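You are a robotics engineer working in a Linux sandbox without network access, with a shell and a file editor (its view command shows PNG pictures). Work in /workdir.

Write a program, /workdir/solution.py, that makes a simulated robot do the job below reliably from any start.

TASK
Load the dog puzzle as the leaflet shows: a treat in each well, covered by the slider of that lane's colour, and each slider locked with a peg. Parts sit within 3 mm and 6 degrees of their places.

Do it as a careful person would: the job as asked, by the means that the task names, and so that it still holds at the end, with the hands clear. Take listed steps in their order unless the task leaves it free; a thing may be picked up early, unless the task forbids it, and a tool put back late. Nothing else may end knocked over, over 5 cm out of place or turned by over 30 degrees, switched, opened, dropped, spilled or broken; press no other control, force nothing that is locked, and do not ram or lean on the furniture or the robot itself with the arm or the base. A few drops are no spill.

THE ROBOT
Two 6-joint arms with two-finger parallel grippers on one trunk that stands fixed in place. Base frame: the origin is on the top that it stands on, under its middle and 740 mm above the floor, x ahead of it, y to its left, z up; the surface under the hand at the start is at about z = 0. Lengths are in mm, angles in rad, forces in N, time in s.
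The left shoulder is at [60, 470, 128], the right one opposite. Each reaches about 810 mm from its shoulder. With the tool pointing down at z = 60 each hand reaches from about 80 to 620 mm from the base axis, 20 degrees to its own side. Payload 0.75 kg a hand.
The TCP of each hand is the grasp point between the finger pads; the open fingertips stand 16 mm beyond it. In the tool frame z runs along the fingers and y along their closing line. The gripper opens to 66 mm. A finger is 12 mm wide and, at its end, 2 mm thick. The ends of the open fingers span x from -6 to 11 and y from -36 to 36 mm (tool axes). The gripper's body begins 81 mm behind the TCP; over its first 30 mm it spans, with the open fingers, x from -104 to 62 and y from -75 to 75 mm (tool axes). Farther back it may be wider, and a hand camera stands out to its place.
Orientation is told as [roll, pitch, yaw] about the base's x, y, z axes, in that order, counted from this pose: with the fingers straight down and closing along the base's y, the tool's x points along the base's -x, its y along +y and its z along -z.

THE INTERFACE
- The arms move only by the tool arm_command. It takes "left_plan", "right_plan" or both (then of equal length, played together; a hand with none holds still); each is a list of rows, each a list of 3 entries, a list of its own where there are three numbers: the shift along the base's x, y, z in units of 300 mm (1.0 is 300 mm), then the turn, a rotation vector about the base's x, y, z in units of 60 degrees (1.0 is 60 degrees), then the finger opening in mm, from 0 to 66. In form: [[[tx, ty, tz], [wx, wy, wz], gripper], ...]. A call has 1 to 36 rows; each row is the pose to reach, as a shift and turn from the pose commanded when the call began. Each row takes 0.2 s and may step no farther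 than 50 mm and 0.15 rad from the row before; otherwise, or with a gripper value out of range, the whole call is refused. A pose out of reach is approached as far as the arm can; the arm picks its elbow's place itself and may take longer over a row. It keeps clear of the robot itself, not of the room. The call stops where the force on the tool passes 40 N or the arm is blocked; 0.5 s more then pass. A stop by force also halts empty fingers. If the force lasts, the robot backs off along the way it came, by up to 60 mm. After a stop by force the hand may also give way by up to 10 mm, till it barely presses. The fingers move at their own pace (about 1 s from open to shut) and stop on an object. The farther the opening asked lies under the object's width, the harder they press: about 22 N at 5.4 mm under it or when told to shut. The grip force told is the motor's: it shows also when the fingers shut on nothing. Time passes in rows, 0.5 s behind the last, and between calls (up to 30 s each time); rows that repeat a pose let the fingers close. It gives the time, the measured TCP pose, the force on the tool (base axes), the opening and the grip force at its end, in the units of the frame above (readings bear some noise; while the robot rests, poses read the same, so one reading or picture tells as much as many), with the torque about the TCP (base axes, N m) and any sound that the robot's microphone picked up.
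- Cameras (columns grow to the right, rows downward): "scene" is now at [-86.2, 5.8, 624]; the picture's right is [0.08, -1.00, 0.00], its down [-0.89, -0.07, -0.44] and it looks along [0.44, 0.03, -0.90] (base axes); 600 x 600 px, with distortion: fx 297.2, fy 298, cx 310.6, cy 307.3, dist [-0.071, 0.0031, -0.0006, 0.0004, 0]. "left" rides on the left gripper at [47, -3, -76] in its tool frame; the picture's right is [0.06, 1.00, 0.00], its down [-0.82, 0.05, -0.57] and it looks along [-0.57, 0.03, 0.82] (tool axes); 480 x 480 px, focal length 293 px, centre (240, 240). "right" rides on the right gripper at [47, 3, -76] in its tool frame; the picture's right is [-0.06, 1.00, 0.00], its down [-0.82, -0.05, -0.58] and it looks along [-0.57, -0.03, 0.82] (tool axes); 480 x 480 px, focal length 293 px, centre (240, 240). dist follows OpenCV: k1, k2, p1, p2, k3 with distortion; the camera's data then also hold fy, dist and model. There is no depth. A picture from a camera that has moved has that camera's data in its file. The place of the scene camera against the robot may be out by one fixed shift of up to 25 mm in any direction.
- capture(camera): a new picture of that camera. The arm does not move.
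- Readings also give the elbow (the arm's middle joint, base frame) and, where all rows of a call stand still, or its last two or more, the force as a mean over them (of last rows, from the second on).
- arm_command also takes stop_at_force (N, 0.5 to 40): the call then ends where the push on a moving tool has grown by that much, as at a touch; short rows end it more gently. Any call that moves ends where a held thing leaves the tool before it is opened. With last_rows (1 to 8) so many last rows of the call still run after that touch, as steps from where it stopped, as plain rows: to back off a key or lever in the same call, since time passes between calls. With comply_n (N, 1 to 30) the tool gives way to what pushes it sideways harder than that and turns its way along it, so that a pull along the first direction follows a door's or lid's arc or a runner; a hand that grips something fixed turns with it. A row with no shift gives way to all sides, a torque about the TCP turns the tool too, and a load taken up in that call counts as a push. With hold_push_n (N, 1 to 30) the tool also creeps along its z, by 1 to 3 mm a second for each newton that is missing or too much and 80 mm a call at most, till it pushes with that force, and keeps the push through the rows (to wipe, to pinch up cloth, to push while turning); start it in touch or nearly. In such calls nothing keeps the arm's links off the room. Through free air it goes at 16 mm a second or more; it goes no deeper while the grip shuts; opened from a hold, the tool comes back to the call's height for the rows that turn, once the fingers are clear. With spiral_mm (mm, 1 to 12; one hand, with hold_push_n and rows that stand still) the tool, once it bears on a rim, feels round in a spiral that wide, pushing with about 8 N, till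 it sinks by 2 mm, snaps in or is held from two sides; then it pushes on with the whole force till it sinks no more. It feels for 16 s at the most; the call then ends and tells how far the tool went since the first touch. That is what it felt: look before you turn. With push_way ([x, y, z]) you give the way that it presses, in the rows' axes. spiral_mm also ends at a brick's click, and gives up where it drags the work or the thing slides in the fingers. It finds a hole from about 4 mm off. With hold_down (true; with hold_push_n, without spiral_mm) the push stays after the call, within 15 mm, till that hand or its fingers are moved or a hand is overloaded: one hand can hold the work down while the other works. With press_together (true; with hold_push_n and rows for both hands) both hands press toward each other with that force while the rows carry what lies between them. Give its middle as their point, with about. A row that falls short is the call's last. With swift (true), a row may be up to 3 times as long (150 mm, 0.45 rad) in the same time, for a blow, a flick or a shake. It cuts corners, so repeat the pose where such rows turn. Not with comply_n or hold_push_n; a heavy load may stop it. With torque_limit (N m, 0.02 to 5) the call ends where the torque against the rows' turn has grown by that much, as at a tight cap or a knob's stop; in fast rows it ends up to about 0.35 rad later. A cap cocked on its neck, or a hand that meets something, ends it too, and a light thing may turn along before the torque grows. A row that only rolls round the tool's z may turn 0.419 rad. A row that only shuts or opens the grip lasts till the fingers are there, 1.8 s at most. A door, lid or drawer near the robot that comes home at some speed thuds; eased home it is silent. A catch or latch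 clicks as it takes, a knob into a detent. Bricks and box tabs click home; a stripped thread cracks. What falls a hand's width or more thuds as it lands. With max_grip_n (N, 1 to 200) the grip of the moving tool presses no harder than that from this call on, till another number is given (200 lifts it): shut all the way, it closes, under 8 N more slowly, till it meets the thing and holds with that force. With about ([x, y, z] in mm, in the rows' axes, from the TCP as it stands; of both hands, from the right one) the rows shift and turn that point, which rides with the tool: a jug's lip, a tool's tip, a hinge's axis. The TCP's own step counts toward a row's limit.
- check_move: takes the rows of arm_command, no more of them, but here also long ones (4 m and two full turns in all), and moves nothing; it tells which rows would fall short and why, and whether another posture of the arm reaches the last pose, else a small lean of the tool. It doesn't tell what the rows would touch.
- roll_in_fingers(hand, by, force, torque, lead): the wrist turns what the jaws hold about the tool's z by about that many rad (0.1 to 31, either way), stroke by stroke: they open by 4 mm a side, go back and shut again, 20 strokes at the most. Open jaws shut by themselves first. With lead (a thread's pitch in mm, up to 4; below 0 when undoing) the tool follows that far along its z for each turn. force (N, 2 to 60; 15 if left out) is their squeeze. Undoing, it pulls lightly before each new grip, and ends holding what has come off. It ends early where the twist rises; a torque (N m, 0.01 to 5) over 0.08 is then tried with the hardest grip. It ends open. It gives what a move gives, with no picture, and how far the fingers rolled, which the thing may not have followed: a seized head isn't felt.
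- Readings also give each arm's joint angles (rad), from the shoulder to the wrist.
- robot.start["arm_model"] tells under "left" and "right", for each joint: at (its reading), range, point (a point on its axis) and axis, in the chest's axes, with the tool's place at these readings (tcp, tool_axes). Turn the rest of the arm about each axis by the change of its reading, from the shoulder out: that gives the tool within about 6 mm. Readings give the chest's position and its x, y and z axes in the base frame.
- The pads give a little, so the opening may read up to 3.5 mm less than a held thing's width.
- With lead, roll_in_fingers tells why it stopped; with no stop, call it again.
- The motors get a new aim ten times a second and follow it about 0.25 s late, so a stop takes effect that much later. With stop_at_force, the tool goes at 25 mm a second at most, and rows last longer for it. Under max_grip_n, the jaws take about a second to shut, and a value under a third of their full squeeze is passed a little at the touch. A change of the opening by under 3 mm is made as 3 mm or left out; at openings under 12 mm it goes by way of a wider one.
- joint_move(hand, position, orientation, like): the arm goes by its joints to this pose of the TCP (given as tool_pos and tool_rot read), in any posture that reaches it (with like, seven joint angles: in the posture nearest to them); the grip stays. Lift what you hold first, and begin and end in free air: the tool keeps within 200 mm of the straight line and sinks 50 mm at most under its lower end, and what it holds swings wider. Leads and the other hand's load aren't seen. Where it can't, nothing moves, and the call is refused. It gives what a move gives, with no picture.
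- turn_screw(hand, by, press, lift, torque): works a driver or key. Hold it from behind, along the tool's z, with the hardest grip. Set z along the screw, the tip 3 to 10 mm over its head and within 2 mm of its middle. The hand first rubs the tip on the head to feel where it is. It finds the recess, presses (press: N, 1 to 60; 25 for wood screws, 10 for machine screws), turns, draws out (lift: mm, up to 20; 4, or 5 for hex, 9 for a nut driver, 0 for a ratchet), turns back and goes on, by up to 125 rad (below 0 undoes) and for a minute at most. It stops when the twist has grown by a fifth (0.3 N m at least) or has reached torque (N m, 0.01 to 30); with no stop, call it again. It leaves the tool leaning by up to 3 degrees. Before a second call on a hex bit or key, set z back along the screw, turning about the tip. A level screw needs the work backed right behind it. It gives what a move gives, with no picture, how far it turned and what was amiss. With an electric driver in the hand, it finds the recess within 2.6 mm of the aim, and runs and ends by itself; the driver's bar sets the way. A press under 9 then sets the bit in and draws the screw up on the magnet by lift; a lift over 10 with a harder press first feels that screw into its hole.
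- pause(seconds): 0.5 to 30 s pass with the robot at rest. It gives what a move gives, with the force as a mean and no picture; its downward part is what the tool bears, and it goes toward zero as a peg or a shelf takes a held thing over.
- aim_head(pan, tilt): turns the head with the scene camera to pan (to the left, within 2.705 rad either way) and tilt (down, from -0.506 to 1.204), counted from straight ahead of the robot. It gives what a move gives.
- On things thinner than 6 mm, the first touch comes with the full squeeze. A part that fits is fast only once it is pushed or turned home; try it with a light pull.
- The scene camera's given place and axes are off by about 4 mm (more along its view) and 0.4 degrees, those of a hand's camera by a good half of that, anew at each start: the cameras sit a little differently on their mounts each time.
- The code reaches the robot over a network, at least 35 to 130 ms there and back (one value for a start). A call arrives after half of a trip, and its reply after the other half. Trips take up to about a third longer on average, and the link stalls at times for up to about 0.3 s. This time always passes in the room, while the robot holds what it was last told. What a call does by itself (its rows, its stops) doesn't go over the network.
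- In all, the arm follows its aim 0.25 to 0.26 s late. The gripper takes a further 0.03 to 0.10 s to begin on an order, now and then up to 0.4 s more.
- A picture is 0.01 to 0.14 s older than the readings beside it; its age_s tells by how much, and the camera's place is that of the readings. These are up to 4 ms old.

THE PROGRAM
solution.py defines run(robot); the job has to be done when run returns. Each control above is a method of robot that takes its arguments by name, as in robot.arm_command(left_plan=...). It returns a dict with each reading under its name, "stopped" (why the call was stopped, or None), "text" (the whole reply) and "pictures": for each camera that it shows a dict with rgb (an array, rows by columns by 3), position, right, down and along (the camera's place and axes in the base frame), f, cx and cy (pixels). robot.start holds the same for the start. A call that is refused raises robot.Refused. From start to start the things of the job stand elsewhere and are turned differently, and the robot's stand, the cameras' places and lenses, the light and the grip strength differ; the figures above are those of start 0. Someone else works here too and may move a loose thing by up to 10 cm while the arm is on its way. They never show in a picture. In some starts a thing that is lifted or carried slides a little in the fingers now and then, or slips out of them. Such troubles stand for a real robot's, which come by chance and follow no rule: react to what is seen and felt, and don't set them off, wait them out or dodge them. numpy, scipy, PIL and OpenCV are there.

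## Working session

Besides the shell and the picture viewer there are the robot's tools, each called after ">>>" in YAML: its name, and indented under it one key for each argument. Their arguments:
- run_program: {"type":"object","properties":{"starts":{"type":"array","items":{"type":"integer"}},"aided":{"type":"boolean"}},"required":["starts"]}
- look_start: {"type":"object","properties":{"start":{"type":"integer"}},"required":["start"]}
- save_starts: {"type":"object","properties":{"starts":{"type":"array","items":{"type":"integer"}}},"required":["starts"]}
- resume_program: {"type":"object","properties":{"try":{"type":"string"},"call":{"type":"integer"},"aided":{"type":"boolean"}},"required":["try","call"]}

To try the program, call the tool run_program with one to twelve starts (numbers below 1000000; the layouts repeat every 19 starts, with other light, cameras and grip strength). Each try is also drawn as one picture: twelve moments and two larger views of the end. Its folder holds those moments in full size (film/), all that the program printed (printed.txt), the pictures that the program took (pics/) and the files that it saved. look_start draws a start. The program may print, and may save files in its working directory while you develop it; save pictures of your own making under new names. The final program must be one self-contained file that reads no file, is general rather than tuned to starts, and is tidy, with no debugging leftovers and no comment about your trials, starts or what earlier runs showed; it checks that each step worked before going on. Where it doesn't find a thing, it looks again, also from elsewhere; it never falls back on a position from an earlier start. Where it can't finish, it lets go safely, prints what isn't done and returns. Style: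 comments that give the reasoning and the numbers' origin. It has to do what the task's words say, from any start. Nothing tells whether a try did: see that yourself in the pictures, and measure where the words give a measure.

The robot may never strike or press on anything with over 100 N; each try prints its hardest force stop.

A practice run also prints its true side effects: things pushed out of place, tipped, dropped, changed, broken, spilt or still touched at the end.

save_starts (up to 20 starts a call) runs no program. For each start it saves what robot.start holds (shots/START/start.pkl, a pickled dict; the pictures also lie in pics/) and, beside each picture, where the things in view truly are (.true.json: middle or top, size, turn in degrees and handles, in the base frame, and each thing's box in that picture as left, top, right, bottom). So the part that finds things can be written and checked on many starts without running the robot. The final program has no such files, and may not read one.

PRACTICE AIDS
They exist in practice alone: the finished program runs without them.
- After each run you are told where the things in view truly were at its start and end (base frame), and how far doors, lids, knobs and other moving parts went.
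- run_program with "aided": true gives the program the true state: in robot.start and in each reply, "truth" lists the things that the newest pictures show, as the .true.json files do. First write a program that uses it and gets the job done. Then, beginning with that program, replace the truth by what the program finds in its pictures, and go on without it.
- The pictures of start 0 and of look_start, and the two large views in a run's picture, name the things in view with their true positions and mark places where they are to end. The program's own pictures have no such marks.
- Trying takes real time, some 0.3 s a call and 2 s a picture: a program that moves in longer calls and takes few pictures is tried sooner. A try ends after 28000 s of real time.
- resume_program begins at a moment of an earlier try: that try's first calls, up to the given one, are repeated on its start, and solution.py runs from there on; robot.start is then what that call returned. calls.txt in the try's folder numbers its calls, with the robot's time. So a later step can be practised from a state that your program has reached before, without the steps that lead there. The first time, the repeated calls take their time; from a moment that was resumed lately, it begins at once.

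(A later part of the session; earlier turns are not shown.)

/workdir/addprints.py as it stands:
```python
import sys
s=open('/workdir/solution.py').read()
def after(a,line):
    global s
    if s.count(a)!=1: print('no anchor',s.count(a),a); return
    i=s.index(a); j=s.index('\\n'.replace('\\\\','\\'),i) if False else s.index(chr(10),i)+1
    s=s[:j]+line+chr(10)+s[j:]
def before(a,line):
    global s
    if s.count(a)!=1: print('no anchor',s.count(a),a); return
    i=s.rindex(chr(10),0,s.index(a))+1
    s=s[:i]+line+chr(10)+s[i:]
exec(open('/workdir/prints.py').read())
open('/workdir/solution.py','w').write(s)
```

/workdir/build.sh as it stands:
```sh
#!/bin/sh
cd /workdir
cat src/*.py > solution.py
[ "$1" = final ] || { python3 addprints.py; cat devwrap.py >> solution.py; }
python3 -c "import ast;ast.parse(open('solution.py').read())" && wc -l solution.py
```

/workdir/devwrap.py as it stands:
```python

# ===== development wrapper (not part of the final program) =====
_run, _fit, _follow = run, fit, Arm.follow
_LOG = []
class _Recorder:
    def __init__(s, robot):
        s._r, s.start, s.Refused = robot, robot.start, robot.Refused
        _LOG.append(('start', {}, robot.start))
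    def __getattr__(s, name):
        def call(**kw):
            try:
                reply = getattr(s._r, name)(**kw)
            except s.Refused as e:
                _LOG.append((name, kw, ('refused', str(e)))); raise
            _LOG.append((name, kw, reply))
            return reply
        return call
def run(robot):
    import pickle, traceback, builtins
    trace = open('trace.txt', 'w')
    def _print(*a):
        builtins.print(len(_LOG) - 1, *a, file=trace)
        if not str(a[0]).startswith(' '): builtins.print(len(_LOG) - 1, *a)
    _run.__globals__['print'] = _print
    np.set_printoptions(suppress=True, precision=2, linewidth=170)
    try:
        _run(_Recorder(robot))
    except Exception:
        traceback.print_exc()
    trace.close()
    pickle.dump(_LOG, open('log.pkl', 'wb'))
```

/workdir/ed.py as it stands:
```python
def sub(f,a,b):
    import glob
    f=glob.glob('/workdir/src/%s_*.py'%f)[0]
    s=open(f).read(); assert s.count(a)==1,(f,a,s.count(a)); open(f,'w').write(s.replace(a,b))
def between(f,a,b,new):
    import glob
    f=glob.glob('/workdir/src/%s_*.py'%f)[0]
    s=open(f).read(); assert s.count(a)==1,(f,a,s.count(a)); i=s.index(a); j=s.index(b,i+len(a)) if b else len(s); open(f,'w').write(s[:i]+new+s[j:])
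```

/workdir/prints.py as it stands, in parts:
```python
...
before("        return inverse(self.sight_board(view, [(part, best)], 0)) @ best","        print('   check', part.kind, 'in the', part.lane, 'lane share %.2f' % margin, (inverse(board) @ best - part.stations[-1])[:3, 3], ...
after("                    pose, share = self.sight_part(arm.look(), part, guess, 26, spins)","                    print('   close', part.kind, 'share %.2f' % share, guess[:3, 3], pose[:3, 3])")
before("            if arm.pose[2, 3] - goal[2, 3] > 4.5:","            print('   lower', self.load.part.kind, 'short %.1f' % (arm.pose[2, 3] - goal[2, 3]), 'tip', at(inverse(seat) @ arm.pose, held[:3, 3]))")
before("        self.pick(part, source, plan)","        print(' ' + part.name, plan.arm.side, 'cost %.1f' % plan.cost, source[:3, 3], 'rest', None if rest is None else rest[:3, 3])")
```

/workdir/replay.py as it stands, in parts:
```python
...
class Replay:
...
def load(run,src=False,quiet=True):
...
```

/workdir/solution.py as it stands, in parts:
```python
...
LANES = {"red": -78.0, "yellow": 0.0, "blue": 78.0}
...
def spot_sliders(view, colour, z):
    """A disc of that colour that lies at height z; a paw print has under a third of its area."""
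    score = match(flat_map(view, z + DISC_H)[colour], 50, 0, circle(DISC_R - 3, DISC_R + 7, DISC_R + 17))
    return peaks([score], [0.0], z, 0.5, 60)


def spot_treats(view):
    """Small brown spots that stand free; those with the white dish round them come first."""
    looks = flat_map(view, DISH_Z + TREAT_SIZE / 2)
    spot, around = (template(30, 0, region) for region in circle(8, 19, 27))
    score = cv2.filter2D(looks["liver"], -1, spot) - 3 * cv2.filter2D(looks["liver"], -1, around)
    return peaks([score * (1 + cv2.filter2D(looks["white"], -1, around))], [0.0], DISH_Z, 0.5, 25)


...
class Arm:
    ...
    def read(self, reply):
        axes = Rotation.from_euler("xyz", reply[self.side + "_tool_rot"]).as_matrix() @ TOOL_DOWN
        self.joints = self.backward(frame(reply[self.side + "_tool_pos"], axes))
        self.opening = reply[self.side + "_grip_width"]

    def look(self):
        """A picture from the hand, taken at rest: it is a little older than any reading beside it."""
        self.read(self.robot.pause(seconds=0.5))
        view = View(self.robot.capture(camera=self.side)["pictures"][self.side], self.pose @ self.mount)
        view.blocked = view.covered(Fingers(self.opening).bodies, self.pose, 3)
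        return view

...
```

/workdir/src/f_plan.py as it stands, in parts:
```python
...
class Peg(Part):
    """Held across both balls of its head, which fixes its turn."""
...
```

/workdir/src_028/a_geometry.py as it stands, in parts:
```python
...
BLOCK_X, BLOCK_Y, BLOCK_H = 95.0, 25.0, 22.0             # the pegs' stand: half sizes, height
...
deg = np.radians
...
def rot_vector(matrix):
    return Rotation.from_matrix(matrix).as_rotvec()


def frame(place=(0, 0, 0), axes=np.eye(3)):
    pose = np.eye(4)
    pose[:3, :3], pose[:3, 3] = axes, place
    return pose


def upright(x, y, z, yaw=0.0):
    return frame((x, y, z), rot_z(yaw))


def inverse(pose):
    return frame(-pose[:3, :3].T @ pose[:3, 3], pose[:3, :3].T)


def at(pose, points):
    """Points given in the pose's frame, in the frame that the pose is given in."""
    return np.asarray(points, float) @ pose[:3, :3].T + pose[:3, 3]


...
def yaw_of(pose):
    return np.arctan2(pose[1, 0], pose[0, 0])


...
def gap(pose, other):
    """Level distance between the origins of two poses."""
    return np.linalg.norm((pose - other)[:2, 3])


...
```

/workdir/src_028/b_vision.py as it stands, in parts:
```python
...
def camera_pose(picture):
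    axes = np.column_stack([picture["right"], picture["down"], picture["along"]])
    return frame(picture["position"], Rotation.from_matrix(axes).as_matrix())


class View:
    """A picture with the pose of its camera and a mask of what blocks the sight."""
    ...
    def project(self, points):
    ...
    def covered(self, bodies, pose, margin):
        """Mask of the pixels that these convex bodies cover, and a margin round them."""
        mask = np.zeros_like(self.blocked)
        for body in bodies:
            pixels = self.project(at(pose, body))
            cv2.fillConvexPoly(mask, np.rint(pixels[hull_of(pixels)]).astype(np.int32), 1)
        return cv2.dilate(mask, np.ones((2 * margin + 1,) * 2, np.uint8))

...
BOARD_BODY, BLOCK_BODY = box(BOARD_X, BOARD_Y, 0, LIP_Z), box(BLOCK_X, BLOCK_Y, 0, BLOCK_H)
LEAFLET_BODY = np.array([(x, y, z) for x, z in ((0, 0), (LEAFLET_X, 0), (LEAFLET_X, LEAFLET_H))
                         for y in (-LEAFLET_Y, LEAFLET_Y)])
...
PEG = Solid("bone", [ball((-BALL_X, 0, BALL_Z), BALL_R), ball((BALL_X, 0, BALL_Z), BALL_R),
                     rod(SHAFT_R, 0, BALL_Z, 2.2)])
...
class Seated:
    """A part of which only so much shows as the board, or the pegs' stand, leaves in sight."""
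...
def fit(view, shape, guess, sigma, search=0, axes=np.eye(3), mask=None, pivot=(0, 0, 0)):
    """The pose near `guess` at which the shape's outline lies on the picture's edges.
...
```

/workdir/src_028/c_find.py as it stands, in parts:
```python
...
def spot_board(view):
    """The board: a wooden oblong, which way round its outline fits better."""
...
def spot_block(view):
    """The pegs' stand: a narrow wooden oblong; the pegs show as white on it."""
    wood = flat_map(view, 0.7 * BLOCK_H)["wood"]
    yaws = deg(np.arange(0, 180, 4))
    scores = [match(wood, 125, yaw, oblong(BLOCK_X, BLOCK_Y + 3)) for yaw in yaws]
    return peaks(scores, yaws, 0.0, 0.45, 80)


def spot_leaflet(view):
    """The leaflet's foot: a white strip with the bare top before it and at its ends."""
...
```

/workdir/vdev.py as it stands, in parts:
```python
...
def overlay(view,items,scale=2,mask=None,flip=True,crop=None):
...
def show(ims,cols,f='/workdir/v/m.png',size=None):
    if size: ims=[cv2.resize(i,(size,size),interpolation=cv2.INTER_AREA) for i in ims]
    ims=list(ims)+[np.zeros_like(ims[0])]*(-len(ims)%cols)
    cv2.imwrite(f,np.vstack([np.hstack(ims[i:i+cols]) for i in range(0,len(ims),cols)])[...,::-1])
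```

View /workdir/v/m.png

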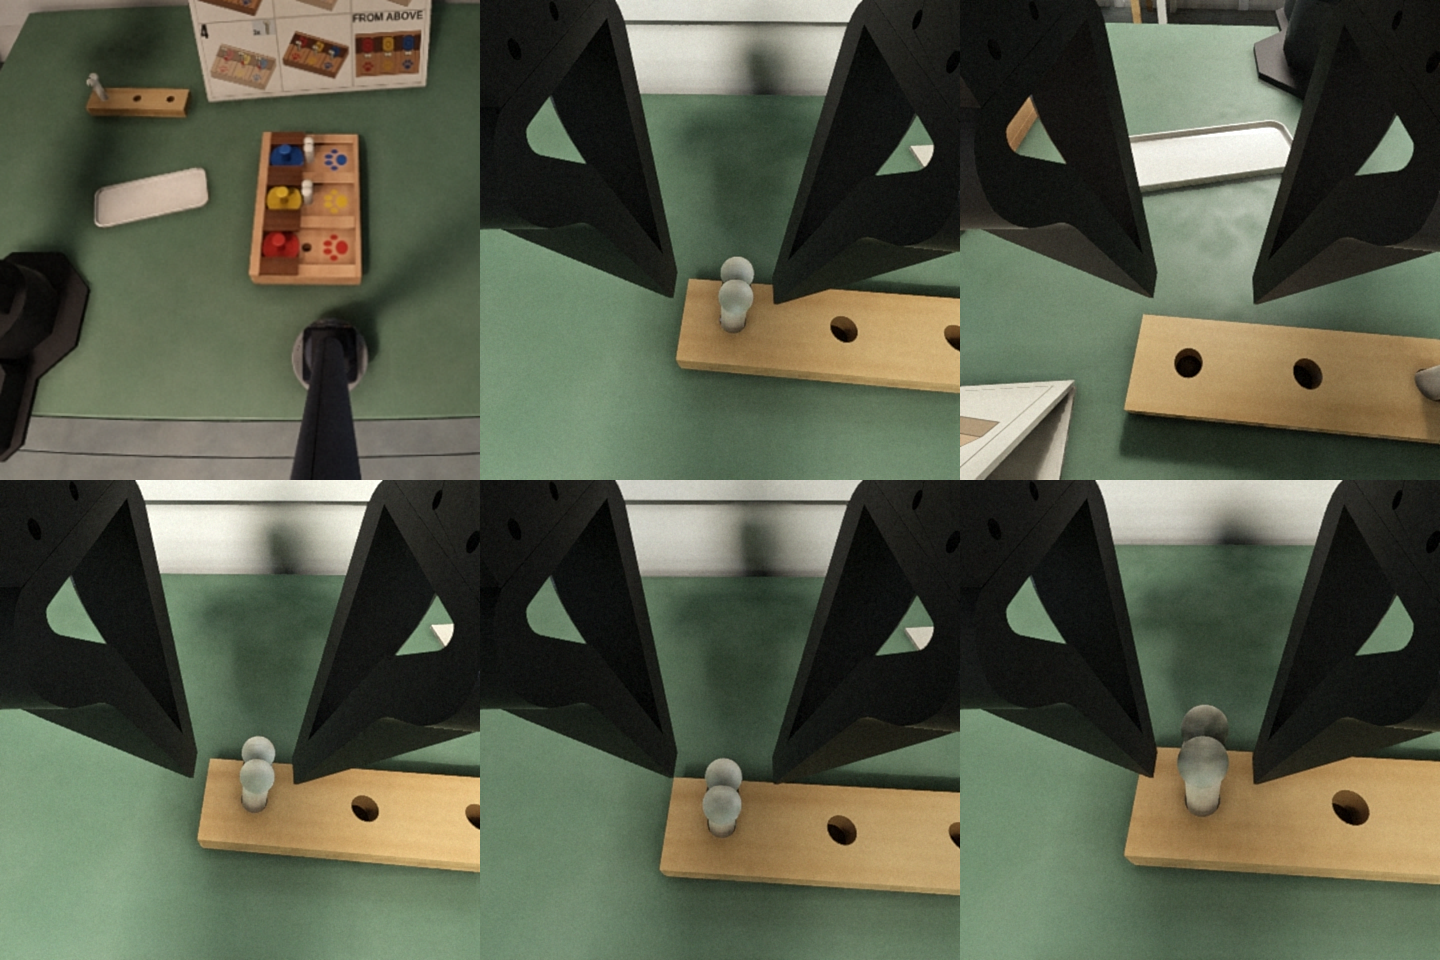

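```bash
cd /workdir; cat vdev.py | head -60; cat runs/032_start634010/pics/427_left.json; echo; cat runs/02[0-8]_*/trace.txt | grep "close peg" | awk '{print int($5*20)/20}' | sort | uniq -c | tr '\n' ';'; echo; cat runs/02[0-8]_*/trace.txt | grep "close treat" | awk '{print int($5*20)/20}' | sort | uniq -c | tr '\n' ';'; echo;  cat runs/02[0-8]_*/trace.txt | grep "close slider" | awk '{print int($5*20)/20}' | sort | uniq -c | tr '\n' ';'; echo; grep -H "close peg share 0.[0-6]" runs/0[23][0-9]_*/trace.txt | cut -c1-140
```

```text
import glob,pickle,json
exec(''.join(open(f).read() for f in sorted(glob.glob('/workdir/src/*.py'))))
np.set_printoptions(suppress=True,precision=2,linewidth=170)
def tool_read(r,h): return frame(r[h+'_tool_pos'],Rotation.from_euler('xyz',r[h+'_tool_rot']).as_matrix()@TOOL_DOWN)
def overlay(view,items,scale=2,mask=None,flip=True,crop=None):
    im=cv2.resize(view.rgb.clip(0,255).astype(np.uint8),None,fx=scale,fy=scale,interpolation=cv2.INTER_CUBIC)
    m=view.blocked if mask is None else view.blocked|mask
    cs,_=cv2.findContours(cv2.resize(m,None,fx=scale,fy=scale,interpolation=cv2.INTER_NEAREST),cv2.RETR_LIST,cv2.CHAIN_APPROX_SIMPLE); cv2.drawContours(im,cs,-1,(255,0,255),1)
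    for shape,T in items:
        X,n,c=shape.outline(view,T); u=view.project(X); ok=view.shows(u)
        if not ok.any(): continue
        o,f=find_edges(view,u[ok],n[ok],c[ok],2)
        for p,g in zip(u[ok],f&(abs(o)<1)): cv2.circle(im,tuple(((p+.5)*scale-.5).round().astype(int).tolist()),1,(0,255,255) if g else (255,0,0),-1)
    if crop is not None:
        c,r=crop; x,y=np.clip(c,r,im.shape[0]/scale-r).astype(int); im=im[(y-r)*scale:(y+r)*scale,(x-r)*scale:(x+r)*scale]
    return np.ascontiguousarray(im[::-1,::-1] if flip else im)
def show(ims,cols,f='/workdir/v/m.png',size=None):
    if size: ims=[cv2.resize(i,(size,size),interpolation=cv2.INTER_AREA) for i in ims]
    ims=list(ims)+[np.zeros_like(ims[0])]*(-len(ims)%cols)
    cv2.imwrite(f,np.vstack([np.hstack(ims[i:i+cols]) for i in range(0,len(ims),cols)])[...,::-1])
{"position": [407.5, 424.5, 190.8], "right": [-0.1365, 0.9902, -0.0267], "down": [0.7974, 0.1258, 0.5902], "along": [0.5878, 0.0594, -0.8068], "f": 293.4, "cx": 240.0, "cy": 240.0, "age_s": 0.032}
      1 0.1;      2 0.15;      1 0.25;      2 0.8;      3 0.85;      8 0.9;     46 0.95;     48 1;
      1 0.75;      5 0.8;     18 0.85;     29 0.9;     18 0.95;     41 1;
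      2 0;      1 0.7;      3 0.8;     10 0.85;     27 0.9;     50 0.95;     49 1;
runs/020_start20001/trace.txt:421    close peg share 0.17 [393.73 259.04   5.  ] [384.22 270.01   4.95]
runs/020_start20001/trace.txt:464    close peg share 0.29 [393.73 259.04   5.  ] [383.1  246.29   5.02]
runs/028_start523007/trace.txt:451    close peg share 0.17 [393.73 262.04   5.  ] [387.61 273.33   4.99]
runs/028_start523007/trace.txt:494    close peg share 0.14 [393.73 262.04   5.  ] [386.4  272.6    4.98]
```

```bash
cd /workdir; cat > pg.py <<'E'
from vdev import *
from PIL import Image
d='runs/032_start634010/pics/'
ims=[]
rng=np.random.default_rng(0)
for a in ['427_left','472_left','475_left']:
    j=json.load(open(d+a+'.json')); j['rgb']=np.array(Image.open(d+a+'.png').convert('RGB'))
    v=View(j,camera_pose(j))
    far=upright(5000,0,0)
    S=Seated(PEG,far,BLOCK_H+2)
    g=upright(469,424,5,deg(-3))
    best=max((fit(v,S,frame((0,0,dz))@g@upright(0,0,0,deg(y)),(8,8,8,.1,.1,.15),60,pivot=(0,0,64)) for y in (-8,0,8) for dz in (-10,0,10)),key=lambda f:f[1])
    print(a,best[1],best[0][:3,3],np.degrees(rot_vector(best[0][:3,:3])))
    # move the camera so that this is the true upright pose
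    v.pose=g@inverse(best[0])@v.pose
    res=[]
    for k in range(40):
        off=rng.normal(0,5,2); y=rng.normal(0,deg(3))
        gg=upright(469+off[0],424+off[1],5,deg(-3)+y)
        p,s=fit(v,S,gg,Peg.slack,26,pivot=(0,0,64)); res.append((s,*off,np.degrees(y),gap(p,g),p))
    res.sort(key=lambda r:r[0])
    print(np.array([r[:5] for r in res[:6]]), np.array([r[0] for r in res]))
    ims+= [overlay(v,[(S,best[0] if 0 else g)],3,crop=(v.project(at(g,(0,0,55))),60)),overlay(v,[(S,res[0][5])],3,crop=(v.project(at(g,(0,0,55))),60))]
show(ims,6,size=260)
E
python3 pg.py
```

```text
427_left 1.0 [473.57 420.95   4.56] [-1.32 -1.1   2.8 ]
[[  1.     0.63  -0.66   1.92   0.05]
 [  1.     0.52  -2.68   1.08   0.07]
 [  1.     6.52   4.74  -2.11   0.08]
 [  1.    -6.33  -3.12   0.12   0.06]
 [  1.   -11.63  -1.09  -3.74   0.12]
 [  1.    -3.66  -2.72  -0.95   0.06]] [1. 1. 1. 1. 1. 1. 1. 1. 1. 1. 1. 1. 1. 1. 1. 1. 1. 1. 1. 1. 1. 1. 1. 1. 1. 1. 1. 1. 1. 1. 1. 1. 1. 1. 1. 1. 1. 1. 1. 1.]
472_left 1.0 [474.46 421.04   4.7 ] [-1.5  -1.78  2.94]
[[  0.21  -4.82 -15.53  -3.43   9.08]
 [  1.     3.94   4.22   0.23   0.08]
 [  1.    -7.13  -0.68  -2.31   0.06]
 [  1.    -7.11   1.29  -1.71   0.05]
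 [  1.    -5.15  -5.22   0.81   0.05]
 [  1.     1.79   6.61  -0.04   0.07]] [0.21 1.   1.   1.   1.   1.   1.   1.   1.   1.   1.   1.   1.   1.   1.   1.   1.   1.   1.   1.   1.   1.   1.   1.   1.   1.   1.   1.   1.   1.   1.   1.   1.
 1.   1.   1.   1.   1.   1.   1.  ]
475_left 1.0 [473.41 419.82   3.95] [-1.42 -1.47  2.91]
[[  0.39  -1.91  12.76  -0.97  15.92]
 [  0.39  -4.15  11.73  -2.11  15.93]
 [  0.55 -18.86   1.3   -0.08  12.31]
 [  1.     6.48  -1.73   2.56   0.07]
 [  1.    -2.44   8.8    0.6    0.13]
 [  1.    -6.11   1.01  -0.12   0.18]] [0.39 0.39 0.55 1.   1.   1.   1.   1.   1.   1.   1.   1.   1.   1.   1.   1.   1.   1.   1.   1.   1.   1.   1.   1.   1.   1.   1.   1.   1.   1.   1.   1.   1.
 1.   1.   1.   1.   1.   1.   1.  ]
```

View /workdir/v/m.png

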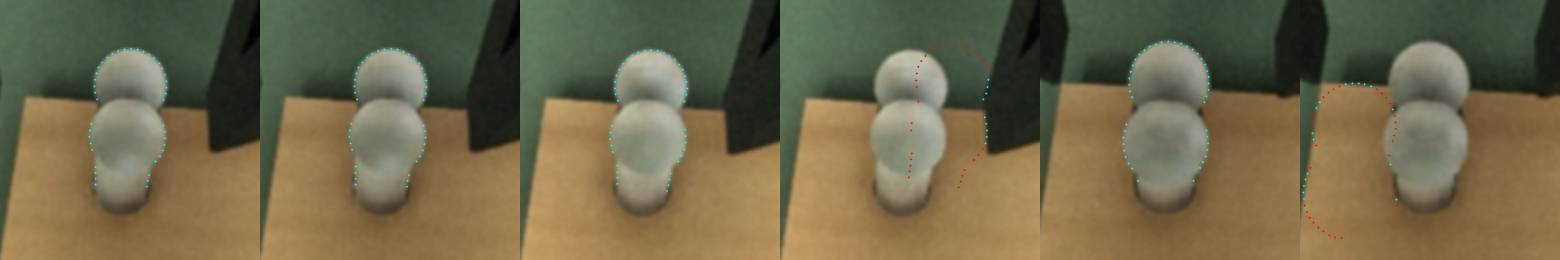

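```bash
cd /workdir; python3 - <<'E'
import glob,re,numpy as np
R={}
for f in glob.glob('runs/02[0178]_*/trace.txt')+glob.glob('runs/031_*/trace.txt'):
    if '027_start412010' in f: continue
    for l in open(f):
        m=re.search(r'close (\w+) share ([\d.]+) \[(.*?)\] \[(.*?)\]',l)
        if m and float(m[2])>.6:
            d=np.array(m[4].split(),float)-np.array(m[3].split(),float); R.setdefault(m[1],[]).append(d[:2])
for k,v in R.items():
    v=np.array(v); print(k,len(v),'mean',v.mean(0).round(1),'sd',v.std(0).round(1),'largest',np.sort(np.abs(v).max(1))[-8:].round(1))
E
sed -n '/^41[0-9] /p;/^42[0-9] /p' runs/020_start20001/trace.txt | cut -c1-130; sed -n '/^4[45][0-9] /p' runs/028_start523007/trace.txt | cut -c1-130
cat > pg2.py <<'E'
from vdev import *
from PIL import Image
d='runs/032_start634010/pics/'
for a in ['385_scene','424_scene','469_scene']:
    j=json.load(open(d+a+'.json')); j['rgb']=np.array(Image.open(d+a+'.png').convert('RGB'))
    v=View(j,camera_pose(j)); b=spot_board(v)[0]
    v=View(j,frame(np.array([236,32,0])-b[:3,3])@camera_pose(j))
    b=spot_board(v)[0]; v.blocked=v.covered([BOARD_BODY],b,2)
    for p in spot_leaflet(v): v.blocked|=v.covered([LEAFLET_BODY],p,2)
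    print(a,[(p[:2,3],np.degrees(yaw_of(p))) for p in spot_block(v)], 'true 466,360,87')
E
python3 pg2.py
```

```text
treat 107 mean [0.9 0.6] sd [3.  1.5] largest [5.9 5.9 6.  6.2 6.6 7.1 7.8 8.3]
slider 141 mean [ 1.3 -0. ] sd [2.4 1.6] largest [5.3 5.4 5.4 5.9 6.1 6.2 6.7 7.3]
peg 108 mean [3.5 0.6] sd [3.4 2.5] largest [ 8.8  8.8  8.9  9.4  9.9 10.1 10.5 11.3]
410    lower peg short -1.2 tip [ 0.65 -0.47  5.04]
411    lower peg short 1.8 tip [ 0.56 -0.38  1.75]
415    check peg in the blue lane share 0.42 [-0.13 -0.29 -0.47] [ 0.11 -0.01  0.2 ]
421    close peg share 0.17 [393.73 259.04   5.  ] [384.22 270.01   4.95]
424    close peg share 1.00 [396. 324.   5.] [399.19 323.83   5.05]
424  peg for the yellow lane left cost 0.3 [399.19 323.83   5.05] rest None
440    lower peg short -0.0 tip [ 0.14 -0.02  6.2 ]
441    lower peg short 0.1 tip [0.29 0.26 0.08]
445    check peg in the blue lane share 0.35 [0.19 0.62 0.02] [ 0.15 -0.07 -0.54]
451    close peg share 0.17 [393.73 262.04   5.  ] [387.61 273.33   4.99]
456    close peg share 0.98 [396. 327.   5.] [399.13 324.85   5.08]
456  peg for the yellow lane left cost 0.3 [399.13 324.85   5.08] rest None
385_scene [(array([459., 363.]), np.float64(88.0)), (array([ 648., -486.]), np.float64(136.0))] true 466,360,87
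424_scene [(array([459., 363.]), np.float64(88.0)), (array([ 648., -486.]), np.float64(136.0))] true 466,360,87
469_scene [(array([459., 363.]), np.float64(88.0)), (array([ 648., -486.]), np.float64(136.0))] true 466,360,87
```

```bash
cd /workdir; cat > ws.py <<'E'
import sys
from replay import *
run=sys.argv[1]
d='/workdir/runs/'+run; log=pickle.load(open(d+'/log.pkl','rb'))
G={}; exec(open(d+'/solution.py').read().split('# ===== development')[0],G)
R=Replay(log); sp=G['Job'].sight_part; rng=np.random.default_rng(0); out=[]
def sight_part(job,view,part,guess,search,spins=(0,)):
    p,s=sp(job,view,part,guess,search,spins)
    if search==26:
        q,t=sp(job,view,part,guess,40,spins)
        far=[]
        if s>.6:
            for k in range(2):
                a=rng.uniform(0,6.3); g=guess.copy(); g[:2,3]=p[:2,3]+15*np.array([np.cos(a),np.sin(a)])
                r,u=sp(job,view,part,g,40,spins); far+=[u,G['gap'](r,p)]
        out.append(' '.join([run,str(R.i),part.kind]+['%.2f'%v for v in (s,t,G['gap'](p,q),*far)]))
    return p,s
G['Job'].sight_part=sight_part
try:
    with contextlib.redirect_stdout(io.StringIO()): G['run'](R)
except End: pass
print('\n'.join(out))
E
ls runs | grep -E '^(028|021|020_start20001)' | OMP_NUM_THREADS=1 timeout 570 xargs -P2 -n1 python3 ws.py > ws.txt 2>&1; wc -l ws.txt; awk '$4<0.6 || $5<0.75 || $6>0.5 || $7<0.7 || $9<0.7 || $8>1 || $10>1' ws.txt
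```

```text
216 ws.txt
021_start30007 223 slider 0.00 0.06 28.16
021_start30007 323 slider 0.70 0.70 0.00 0.62 2.20 0.55 0.65
020_start20001 421 peg 0.17 0.41 25.79
020_start20001 464 peg 0.29 0.37 1.72
021_start30012 226 slider 0.00 0.00 0.00
028_start523007 451 peg 0.17 0.40 28.63
028_start523007 494 peg 0.14 0.37 28.12
```

```bash
cd /workdir; python3 - <<'E'
from ed import *
sub('g','''                    pose, share = self.sight_part(arm.look(), part, guess, 26, spins)
''','''                    # 40 px are 18 mm from here: a guess from the head may be 13 off, and parts lie 60 apart.
                    pose, share = self.sight_part(arm.look(), part, guess, 40, spins)
''')
s=open('prints.py').read().replace('guess, 26, spins','guess, 40, spins'); open('prints.py','w').write(s)
E
./build.sh final; awk 'length>120' solution.py; cp solution.py final_033.py; md5sum solution.py; grep -nE "#.*(start|trial|run |try |tried)" solution.py
```

```text
1519 solution.py
f8932e07824c0a60b0e926d7a0a0ab13  solution.py
30:FRONT_Y, LIP_Y, BACK_Y = -72.0, 10.1, 66.1  # lane's near end, start of the lips, far end
```

>>> run_program:
  starts: [745000,745001,745002,745003,745004,745005,745006,745007,745008,745009,745010,745011]

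```text
start 745000: the program ran to its end; ended at 569 s after 462 calls; force stops 0; side effects: none; picture: runs/033_start745000/film.png
truly, at the start (base frame, mm): dog puzzle board middle [273.0, -3.0, 24.0], turned -164.0 degrees; liver treat middle [196.0, 348.0, 13.0], turned -114.0 degrees; red slider middle [465.0, -384.0, 17.0], turned 84.0 degrees; bone peg middle [403.0, 346.0, 41.0], turned 0.0 degrees; liver treat middle [186.0, 289.0, 13.0], turned -94.0 degrees; yellow slider middle [332.0, -166.0, 17.0], turned 168.0 degrees; bone peg middle [403.0, 281.0, 41.0], turned 0.0 degrees; liver treat middle [177.0, 230.0, 13.0], turned -74.0 degrees; blue slider middle [157.0, -308.0, 17.0], turned -28.0 degrees; bone peg middle [402.0, 216.0, 41.0], turned 0.0 degrees; leaflet middle [547.0, 7.0, 133.0], turned -92.0 degrees; peg block middle [403.0, 281.0, 11.0], turned -90.0 degrees; treat dish middle [186.0, 289.0, 5.0], turned -99.0 degrees
truly, at the end (base frame, mm): dog puzzle board middle [273.0, -3.0, 24.0], turned -164.0 degrees; red slider middle [359.0, -18.0, 51.0], turned 157.0 degrees; bone peg middle [273.0, -3.0, 48.0], turned 16.0 degrees; yellow slider middle [284.0, -39.0, 51.0], turned -147.0 degrees; bone peg middle [198.0, -24.0, 48.0], turned -164.0 degrees; blue slider middle [210.0, -60.0, 51.0], turned 7.0 degrees; bone peg middle [348.0, 18.0, 48.0], turned 17.0 degrees; treat dish middle [186.0, 289.0, 5.0], turned -99.0 degrees; peg block middle [402.0, 281.0, 11.0], turned -91.0 degrees; potted coleus middle [650.0, -519.0, 136.0], turned -90.0 degrees
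The puzzle is loaded.

start 745001: the program ran to its end; ended at 637 s after 525 calls; force stops 0; side effects: none; picture: runs/033_start745001/film.png
truly, at the start (base frame, mm): dog puzzle board middle [316.0, 86.0, 24.0], turned 175.0 degrees; liver treat middle [267.0, 406.0, 13.0], turned -107.0 degrees; red slider middle [284.0, -396.0, 17.0], turned -54.0 degrees; bone peg middle [394.0, 440.0, 41.0], turned 16.0 degrees; liver treat middle [265.0, 346.0, 13.0], turned -87.0 degrees; yellow slider middle [372.0, -159.0, 17.0], turned 148.0 degrees; bone peg middle [413.0, 377.0, 41.0], turned 16.0 degrees; liver treat middle [264.0, 286.0, 13.0], turned -67.0 degrees; blue slider middle [182.0, -251.0, 17.0], turned 121.0 degrees; bone peg middle [431.0, 315.0, 41.0], turned 16.0 degrees; treat dish middle [265.0, 346.0, 5.0], turned -92.0 degrees; peg block middle [413.0, 377.0, 11.0], turned -74.0 degrees; leaflet middle [600.0, 91.0, 133.0], turned -93.0 degrees
truly, at the end (base frame, mm): dog puzzle board middle [316.0, 86.0, 24.0], turned 175.0 degrees; red slider middle [389.0, 41.0, 51.0], turned 28.0 degrees; bone peg middle [394.0, 79.0, 48.0], turned -5.0 degrees; yellow slider middle [312.0, 49.0, 51.0], turned -148.0 degrees; bone peg middle [316.0, 86.0, 48.0], turned -5.0 degrees; blue slider middle [234.0, 56.0, 51.0], turned 166.0 degrees; bone peg middle [239.0, 93.0, 48.0], turned -6.0 degrees; treat dish middle [265.0, 346.0, 5.0], turned -92.0 degrees; peg block middle [412.0, 377.0, 11.0], turned -74.0 degrees; potted coleus middle [650.0, -469.0, 136.0], turned -90.0 degrees
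The puzzle is loaded.

start 745002: the program ran to its end; ended at 659 s after 535 calls; force stops 0; side effects: none; picture: runs/033_start745002/film.png
truly, at the start (base frame, mm): dog puzzle board middle [289.0, -59.0, 24.0], turned -13.0 degrees; liver treat middle [179.0, 241.0, 13.0], turned -89.0 degrees; red slider middle [419.0, -442.0, 17.0], turned 153.0 degrees; bone peg middle [361.0, 296.0, 41.0], turned -23.0 degrees; liver treat middle [196.0, 183.0, 13.0], turned -69.0 degrees; yellow slider middle [466.0, -276.0, 17.0], turned -133.0 degrees; bone peg middle [336.0, 236.0, 41.0], turned -23.0 degrees; liver treat middle [213.0, 126.0, 13.0], turned -49.0 degrees; blue slider middle [281.0, -239.0, 17.0], turned -39.0 degrees; bone peg middle [311.0, 176.0, 41.0], turned -23.0 degrees; peg block middle [336.0, 236.0, 11.0], turned -113.0 degrees; treat dish middle [196.0, 183.0, 5.0], turned -74.0 degrees; leaflet middle [625.0, 22.0, 133.0], turned -92.0 degrees
truly, at the end (base frame, mm): dog puzzle board middle [289.0, -59.0, 24.0], turned -13.0 degrees; red slider middle [221.0, -4.0, 51.0], turned -148.0 degrees; bone peg middle [289.0, -59.0, 48.0], turned -12.0 degrees; yellow slider middle [297.0, -21.0, 51.0], turned -112.0 degrees; bone peg middle [365.0, -75.0, 48.0], turned -13.0 degrees; blue slider middle [375.0, -39.0, 51.0], turned -29.0 degrees; bone peg middle [213.0, -42.0, 48.0], turned -13.0 degrees; peg block middle [336.0, 235.0, 11.0], turned -113.0 degrees; treat dish middle [196.0, 183.0, 5.0], turned -74.0 degrees; potted coleus middle [650.0, -569.0, 136.0], turned -90.0 degrees
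The puzzle is loaded.

start 745003: the program ran to its end; ended at 630 s after 530 calls; force stops 0; side effects: none; picture: runs/033_start745003/film.png
truly, at the start (base frame, mm): dog puzzle board middle [235.0, 94.0, 24.0], turned -4.0 degrees; liver treat middle [259.0, 412.0, 13.0], turned -90.0 degrees; red slider middle [517.0, -272.0, 17.0], turned 73.0 degrees; bone peg middle [400.0, 392.0, 41.0], turned -4.0 degrees; liver treat middle [274.0, 354.0, 13.0], turned -70.0 degrees; yellow slider middle [348.0, -53.0, 17.0], turned -100.0 degrees; bone peg middle [396.0, 327.0, 41.0], turned -4.0 degrees; liver treat middle [289.0, 296.0, 13.0], turned -50.0 degrees; blue slider middle [226.0, -102.0, 17.0], turned 142.0 degrees; bone peg middle [392.0, 263.0, 41.0], turned -4.0 degrees; leaflet middle [564.0, 102.0, 133.0], turned -84.0 degrees; peg block middle [396.0, 327.0, 11.0], turned -94.0 degrees; treat dish middle [274.0, 354.0, 5.0], turned -75.0 degrees
truly, at the end (base frame, mm): dog puzzle board middle [234.0, 94.0, 24.0], turned -4.0 degrees; red slider middle [160.0, 138.0, 51.0], turned 119.0 degrees; bone peg middle [157.0, 100.0, 48.0], turned -4.0 degrees; yellow slider middle [238.0, 132.0, 51.0], turned -79.0 degrees; bone peg middle [235.0, 94.0, 48.0], turned -4.0 degrees; blue slider middle [316.0, 126.0, 51.0], turned 142.0 degrees; bone peg middle [312.0, 88.0, 48.0], turned -4.0 degrees; treat dish middle [274.0, 354.0, 5.0], turned -75.0 degrees; peg block middle [396.0, 327.0, 11.0], turned -94.0 degrees; potted coleus middle [650.0, -469.0, 136.0], turned -90.0 degrees
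The puzzle is loaded.

start 745004: the program ran to its end; ended at 676 s after 541 calls; force stops 0; side effects: none; picture: runs/033_start745004/film.png
truly, at the start (base frame, mm): dog puzzle board middle [273.0, 52.0, 24.0], turned -12.0 degrees; liver treat middle [217.0, 407.0, 13.0], turned -83.0 degrees; red slider middle [269.0, -330.0, 17.0], turned -124.0 degrees; bone peg middle [445.0, 421.0, 41.0], turned -25.0 degrees; liver treat middle [239.0, 351.0, 13.0], turned -63.0 degrees; yellow slider middle [408.0, -197.0, 17.0], turned -129.0 degrees; bone peg middle [417.0, 362.0, 41.0], turned -25.0 degrees; liver treat middle [261.0, 295.0, 13.0], turned -43.0 degrees; blue slider middle [190.0, -157.0, 17.0], turned -59.0 degrees; bone peg middle [390.0, 303.0, 41.0], turned -25.0 degrees; treat dish middle [239.0, 351.0, 5.0], turned -68.0 degrees; peg block middle [417.0, 362.0, 11.0], turned -115.0 degrees; leaflet middle [600.0, 118.0, 133.0], turned -92.0 degrees
truly, at the end (base frame, mm): dog puzzle board middle [273.0, 52.0, 24.0], turned -12.0 degrees; red slider middle [205.0, 105.0, 51.0], turned -68.0 degrees; bone peg middle [197.0, 68.0, 48.0], turned -12.0 degrees; yellow slider middle [282.0, 89.0, 51.0], turned -77.0 degrees; bone peg middle [272.0, 53.0, 48.0], turned -12.0 degrees; blue slider middle [358.0, 73.0, 51.0], turned -21.0 degrees; bone peg middle [349.0, 36.0, 48.0], turned -12.0 degrees; treat dish middle [239.0, 351.0, 5.0], turned -68.0 degrees; peg block middle [416.0, 363.0, 11.0], turned -115.0 degrees; potted coleus middle [650.0, -469.0, 136.0], turned -90.0 degrees
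The puzzle is loaded.

start 745005: the program ran to its end; ended at 581 s after 453 calls; force stops 0; side effects: none; picture: runs/033_start745005/film.png
truly, at the start (base frame, mm): dog puzzle board middle [235.0, -17.0, 24.0], turned -134.0 degrees; liver treat middle [81.0, 313.0, 13.0], turned -76.0 degrees; red slider middle [370.0, -440.0, 17.0], turned 139.0 degrees; bone peg middle [375.0, 366.0, 41.0], turned -20.0 degrees; liver treat middle [110.0, 260.0, 13.0], turned -56.0 degrees; yellow slider middle [457.0, -194.0, 17.0], turned -175.0 degrees; bone peg middle [353.0, 305.0, 41.0], turned -20.0 degrees; liver treat middle [139.0, 208.0, 13.0], turned -36.0 degrees; blue slider middle [263.0, -253.0, 17.0], turned -20.0 degrees; bone peg middle [330.0, 244.0, 41.0], turned -20.0 degrees; leaflet middle [562.0, 81.0, 133.0], turned -84.0 degrees; peg block middle [353.0, 305.0, 11.0], turned -110.0 degrees; treat dish middle [110.0, 260.0, 5.0], turned -61.0 degrees
truly, at the end (base frame, mm): dog puzzle board middle [235.0, -17.0, 24.0], turned -134.0 degrees; red slider middle [317.0, 13.0, 51.0], turned -107.0 degrees; bone peg middle [289.0, 39.0, 48.0], turned -134.0 degrees; yellow slider middle [263.0, -43.0, 51.0], turned -89.0 degrees; bone peg middle [235.0, -17.0, 48.0], turned -135.0 degrees; blue slider middle [208.0, -99.0, 51.0], turned 52.0 degrees; bone peg middle [181.0, -73.0, 48.0], turned -135.0 degrees; peg block middle [352.0, 305.0, 11.0], turned -111.0 degrees; potted coleus middle [600.0, -519.0, 136.0], turned -90.0 degrees; treat dish middle [110.0, 260.0, 5.0], turned -61.0 degrees
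The puzzle is loaded.

start 745006: the program ran to its end; ended at 592 s after 480 calls; force stops 0; side effects: none; picture: runs/033_start745006/film.png
truly, at the start (base frame, mm): dog puzzle board middle [264.0, -1.0, 24.0], turned 149.0 degrees; liver treat middle [179.0, 338.0, 13.0], turned -88.0 degrees; red slider middle [405.0, -342.0, 17.0], turned -145.0 degrees; bone peg middle [394.0, 416.0, 41.0], turned -35.0 degrees; liver treat middle [196.0, 280.0, 13.0], turned -68.0 degrees; yellow slider middle [468.0, -153.0, 17.0], turned 170.0 degrees; bone peg middle [356.0, 362.0, 41.0], turned -35.0 degrees; liver treat middle [214.0, 223.0, 13.0], turned -48.0 degrees; blue slider middle [315.0, -237.0, 17.0], turned -113.0 degrees; bone peg middle [319.0, 309.0, 41.0], turned -35.0 degrees; peg block middle [356.0, 362.0, 11.0], turned -125.0 degrees; leaflet middle [594.0, 125.0, 133.0], turned -98.0 degrees; treat dish middle [196.0, 280.0, 5.0], turned -73.0 degrees
truly, at the end (base frame, mm): dog puzzle board middle [264.0, -1.0, 24.0], turned 149.0 degrees; red slider middle [311.0, -75.0, 51.0], turned -115.0 degrees; bone peg middle [197.0, 40.0, 48.0], turned -32.0 degrees; yellow slider middle [242.0, -33.0, 51.0], turned -166.0 degrees; bone peg middle [264.0, -1.0, 48.0], turned -31.0 degrees; blue slider middle [176.0, 8.0, 51.0], turned -92.0 degrees; bone peg middle [330.0, -42.0, 48.0], turned -31.0 degrees; peg block middle [357.0, 362.0, 11.0], turned -125.0 degrees; treat dish middle [196.0, 280.0, 5.0], turned -73.0 degrees; potted coleus middle [650.0, -469.0, 136.0], turned -90.0 degrees
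The puzzle is loaded.

start 745007: the program ran to its end; ended at 549 s after 438 calls; force stops 0; side effects: none; picture: runs/033_start745007/film.png
truly, at the start (base frame, mm): dog puzzle board middle [223.0, 23.0, 24.0], turned 173.0 degrees; liver treat middle [223.0, 306.0, 13.0], turned -92.0 degrees; red slider middle [291.0, -323.0, 17.0], turned 157.0 degrees; bone peg middle [360.0, 353.0, 41.0], turned -3.0 degrees; liver treat middle [236.0, 247.0, 13.0], turned -72.0 degrees; yellow slider middle [225.0, -185.0, 17.0], turned -71.0 degrees; bone peg middle [357.0, 288.0, 41.0], turned -3.0 degrees; liver treat middle [250.0, 188.0, 13.0], turned -52.0 degrees; blue slider middle [126.0, -313.0, 17.0], turned -4.0 degrees; bone peg middle [353.0, 223.0, 41.0], turned -3.0 degrees; leaflet middle [549.0, 79.0, 133.0], turned -84.0 degrees; treat dish middle [236.0, 247.0, 5.0], turned -77.0 degrees; peg block middle [357.0, 288.0, 11.0], turned -93.0 degrees
truly, at the end (base frame, mm): dog puzzle board middle [223.0, 23.0, 24.0], turned 173.0 degrees; red slider middle [296.0, -25.0, 51.0], turned -174.0 degrees; bone peg middle [222.0, 23.0, 48.0], turned -7.0 degrees; yellow slider middle [219.0, -15.0, 51.0], turned -68.0 degrees; bone peg middle [300.0, 13.0, 48.0], turned -7.0 degrees; blue slider middle [142.0, -6.0, 51.0], turned 0.0 degrees; bone peg middle [145.0, 33.0, 48.0], turned -7.0 degrees; peg block middle [356.0, 288.0, 11.0], turned -93.0 degrees; treat dish middle [236.0, 247.0, 5.0], turned -77.0 degrees; potted coleus middle [600.0, -519.0, 136.0], turned -90.0 degrees
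The puzzle is loaded.

start 745008: the program ran to its end; ended at 570 s after 476 calls; force stops 0; side effects: none; picture: runs/033_start745008/film.png
truly, at the start (base frame, mm): dog puzzle board middle [236.0, 32.0, 24.0], turned -1.0 degrees; liver treat middle [249.0, 357.0, 13.0], turned -92.0 degrees; red slider middle [357.0, -312.0, 17.0], turned -98.0 degrees; bone peg middle [469.0, 424.0, 41.0], turned -3.0 degrees; liver treat middle [262.0, 299.0, 13.0], turned -72.0 degrees; yellow slider middle [312.0, -159.0, 17.0], turned 109.0 degrees; bone peg middle [466.0, 360.0, 41.0], turned -3.0 degrees; liver treat middle [276.0, 241.0, 13.0], turned -52.0 degrees; blue slider middle [167.0, -265.0, 17.0], turned -113.0 degrees; bone peg middle [462.0, 295.0, 41.0], turned -3.0 degrees; treat dish middle [262.0, 299.0, 5.0], turned -77.0 degrees; leaflet middle [583.0, 27.0, 133.0], turned -85.0 degrees; peg block middle [466.0, 360.0, 11.0], turned -93.0 degrees
truly, at the end (base frame, mm): dog puzzle board middle [236.0, 32.0, 24.0], turned -1.0 degrees; red slider middle [158.0, 72.0, 51.0], turned -64.0 degrees; bone peg middle [235.0, 32.0, 48.0], turned -1.0 degrees; yellow slider middle [235.0, 70.0, 51.0], turned 136.0 degrees; bone peg middle [314.0, 31.0, 48.0], turned -1.0 degrees; blue slider middle [313.0, 69.0, 51.0], turned -99.0 degrees; bone peg middle [157.0, 33.0, 48.0], turned 179.0 degrees; treat dish middle [262.0, 299.0, 5.0], turned -77.0 degrees; peg block middle [465.0, 359.0, 11.0], turned -93.0 degrees; potted coleus middle [650.0, -469.0, 136.0], turned -90.0 degrees
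The puzzle is loaded.

start 745009: the program ran to its end; ended at 559 s after 439 calls; force stops 0; side effects: none; picture: runs/033_start745009/film.png
truly, at the start (base frame, mm): dog puzzle board middle [226.0, -19.0, 24.0], turned 166.0 degrees; liver treat middle [59.0, 287.0, 13.0], turned -76.0 degrees; red slider middle [337.0, -312.0, 17.0], turned -132.0 degrees; bone peg middle [278.0, 326.0, 41.0], turned -14.0 degrees; liver treat middle [88.0, 235.0, 13.0], turned -56.0 degrees; yellow slider middle [378.0, -218.0, 17.0], turned 100.0 degrees; bone peg middle [263.0, 263.0, 41.0], turned -14.0 degrees; liver treat middle [117.0, 182.0, 13.0], turned -36.0 degrees; blue slider middle [191.0, -258.0, 17.0], turned -20.0 degrees; bone peg middle [248.0, 200.0, 41.0], turned -14.0 degrees; leaflet middle [541.0, -6.0, 133.0], turned -90.0 degrees; peg block middle [263.0, 263.0, 11.0], turned -104.0 degrees; treat dish middle [88.0, 235.0, 5.0], turned -61.0 degrees; potted coleus middle [550.0, -569.0, 136.0], turned -90.0 degrees
truly, at the end (base frame, mm): dog puzzle board middle [226.0, -19.0, 24.0], turned 166.0 degrees; red slider middle [294.0, -75.0, 51.0], turned -98.0 degrees; bone peg middle [302.0, -38.0, 48.0], turned -14.0 degrees; yellow slider middle [218.0, -56.0, 51.0], turned 149.0 degrees; bone peg middle [226.0, -19.0, 48.0], turned -14.0 degrees; blue slider middle [142.0, -38.0, 51.0], turned -8.0 degrees; bone peg middle [150.0, 0.0, 48.0], turned -14.0 degrees; peg block middle [263.0, 262.0, 11.0], turned -104.0 degrees; potted coleus middle [550.0, -569.0, 136.0], turned -90.0 degrees; treat dish middle [88.0, 235.0, 5.0], turned -61.0 degrees
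The puzzle is loaded.

start 745010: the program ran to its end; ended at 523 s after 432 calls; force stops 0; side effects: none; picture: runs/033_start745010/film.png
truly, at the start (base frame, mm): dog puzzle board middle [225.0, -24.0, 24.0], turned -2.0 degrees; liver treat middle [150.0, 236.0, 13.0], turned -76.0 degrees; red slider middle [348.0, -407.0, 17.0], turned -78.0 degrees; bone peg middle [353.0, 244.0, 41.0], turned -14.0 degrees; liver treat middle [178.0, 183.0, 13.0], turned -56.0 degrees; yellow slider middle [310.0, -179.0, 17.0], turned -23.0 degrees; bone peg middle [337.0, 180.0, 41.0], turned -14.0 degrees; liver treat middle [207.0, 131.0, 13.0], turned -36.0 degrees; blue slider middle [306.0, -300.0, 17.0], turned 60.0 degrees; bone peg middle [322.0, 117.0, 41.0], turned -14.0 degrees; peg block middle [337.0, 180.0, 11.0], turned -104.0 degrees; treat dish middle [178.0, 183.0, 5.0], turned -61.0 degrees; leaflet middle [594.0, -10.0, 133.0], turned -97.0 degrees
truly, at the end (base frame, mm): dog puzzle board middle [225.0, -24.0, 24.0], turned -2.0 degrees; red slider middle [148.0, 17.0, 51.0], turned -29.0 degrees; bone peg middle [303.0, -27.0, 48.0], turned -2.0 degrees; yellow slider middle [225.0, 14.0, 51.0], turned -7.0 degrees; bone peg middle [225.0, -25.0, 48.0], turned -2.0 degrees; blue slider middle [304.0, 11.0, 51.0], turned 90.0 degrees; bone peg middle [147.0, -22.0, 48.0], turned -2.0 degrees; peg block middle [337.0, 180.0, 11.0], turned -104.0 degrees; treat dish middle [178.0, 183.0, 5.0], turned -61.0 degrees; potted coleus middle [650.0, -569.0, 136.0], turned -90.0 degrees
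The puzzle is loaded.

start 745011: the program ran to its end; ended at 597 s after 487 calls; force stops 0; side effects: none; picture: runs/033_start745011/film.png
truly, at the start (base frame, mm): dog puzzle board middle [330.0, 101.0, 24.0], turned 77.0 degrees; liver treat middle [241.0, 477.0, 13.0], turned -99.0 degrees; red slider middle [315.0, -308.0, 17.0], turned 40.0 degrees; bone peg middle [371.0, 440.0, 41.0], turned 5.0 degrees; liver treat middle [247.0, 417.0, 13.0], turned -79.0 degrees; yellow slider middle [344.0, -186.0, 17.0], turned 49.0 degrees; bone peg middle [377.0, 375.0, 41.0], turned 5.0 degrees; liver treat middle [253.0, 358.0, 13.0], turned -59.0 degrees; blue slider middle [171.0, -75.0, 17.0], turned -84.0 degrees; bone peg middle [383.0, 310.0, 41.0], turned 5.0 degrees; peg block middle [377.0, 375.0, 11.0], turned -85.0 degrees; treat dish middle [247.0, 417.0, 5.0], turned -84.0 degrees; leaflet middle [582.0, 209.0, 133.0], turned -86.0 degrees
truly, at the end (base frame, mm): dog puzzle board middle [330.0, 101.0, 24.0], turned 77.0 degrees; red slider middle [275.0, 34.0, 51.0], turned 54.0 degrees; bone peg middle [312.0, 25.0, 48.0], turned -104.0 degrees; yellow slider middle [292.0, 108.0, 51.0], turned 161.0 degrees; bone peg middle [347.0, 177.0, 48.0], turned -103.0 degrees; blue slider middle [310.0, 184.0, 51.0], turned -30.0 degrees; bone peg middle [330.0, 101.0, 48.0], turned -103.0 degrees; treat dish middle [247.0, 417.0, 5.0], turned -84.0 degrees; peg block middle [377.0, 375.0, 11.0], turned -85.0 degrees; potted coleus middle [650.0, -419.0, 136.0], turned -90.0 degrees; leaflet middle [582.0, 209.0, 133.0], turned -86.0 degrees
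The puzzle is loaded.
```

```bash
cd /workdir; cat > tc.py <<'E'
import glob,os,sys
from vdev import *
from PIL import Image
for d in sorted(glob.glob('runs/033_*')):
    caps=[int(l.split()[0]) for l in open(d+'/calls.txt') if 'capture' in l]
    pics=[p for p in sorted(glob.glob(d+'/pics/*.png')) if not os.path.basename(p).startswith('000')]
    assert len(caps)==len(pics),(len(caps),len(pics))
    out=[]
    for c,p in [(c,p) for c,p in zip(caps,pics) if 'scene' in p][2:9]:
        j=json.load(open(p[:-3]+'json')); j['rgb']=np.array(Image.open(p).convert('RGB'))
        v=View(j,camera_pose(j)); b=spot_board(v)
        if b: v.blocked=v.covered([BOARD_BODY],b[0],2)
        for q in spot_leaflet(v): v.blocked|=v.covered([LEAFLET_BODY],q,2)
        out.append('%d:t%d/s%d'%(c,len([t for t in spot_treats(v) if 0<t[0,3]<450 and abs(t[1,3])<520]),sum(len(spot_sliders(v,k,0)) for k in LANES)))
    print(d[5:],*out)
E
python3 tc.py; printf 'def run(robot):\n    robot.capture(camera="scene")\n' > solution.py
```

```text
033_start745000 41:t5/s3 86:t4/s3 127:t3/s3 173:t2/s3 224:t2/s2 271:t2/s1 324:t2/s0
033_start745001 43:t3/s3 82:t3/s3 120:t1/s3 167:t0/s3 197:t0/s3 244:t0/s2 275:t1/s2
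033_start745002 44:t3/s3 75:t3/s3 121:t2/s3 164:t1/s3 207:t0/s3 257:t0/s2 306:t0/s1
033_start745003 45:t4/s3 87:t3/s3 128:t2/s3 167:t1/s3 226:t1/s2 258:t1/s2 310:t1/s1
033_start745004 44:t5/s3 82:t2/s3 132:t2/s3 172:t0/s3 203:t1/s3 254:t1/s2 281:t1/s2
033_start745005 40:t4/s3 85:t3/s3 135:t1/s3 175:t0/s3 223:t0/s2 271:t1/s1 319:t1/s0
033_start745006 44:t4/s3 96:t4/s3 139:t3/s3 177:t2/s3 225:t2/s2 285:t2/s1 340:t2/s0
033_start745007 42:t5/s3 87:t4/s3 131:t4/s3 169:t3/s3 220:t3/s2 267:t3/s1 316:t2/s0
033_start745008 43:t3/s3 89:t2/s3 129:t1/s3 173:t0/s3 223:t0/s2 275:t0/s1 329:t0/s0
033_start745009 41:t6/s3 84:t5/s3 126:t4/s3 170:t3/s3 217:t3/s2 263:t3/s1 313:t3/s0
033_start745010 40:t5/s3 80:t4/s3 119:t3/s3 161:t2/s3 208:t2/s2 256:t2/s1 304:t2/s0
033_start745011 44:t3/s3 87:t2/s3 125:t1/s3 162:t0/s3 213:t0/s2 244:t0/s2 296:t0/s1
```

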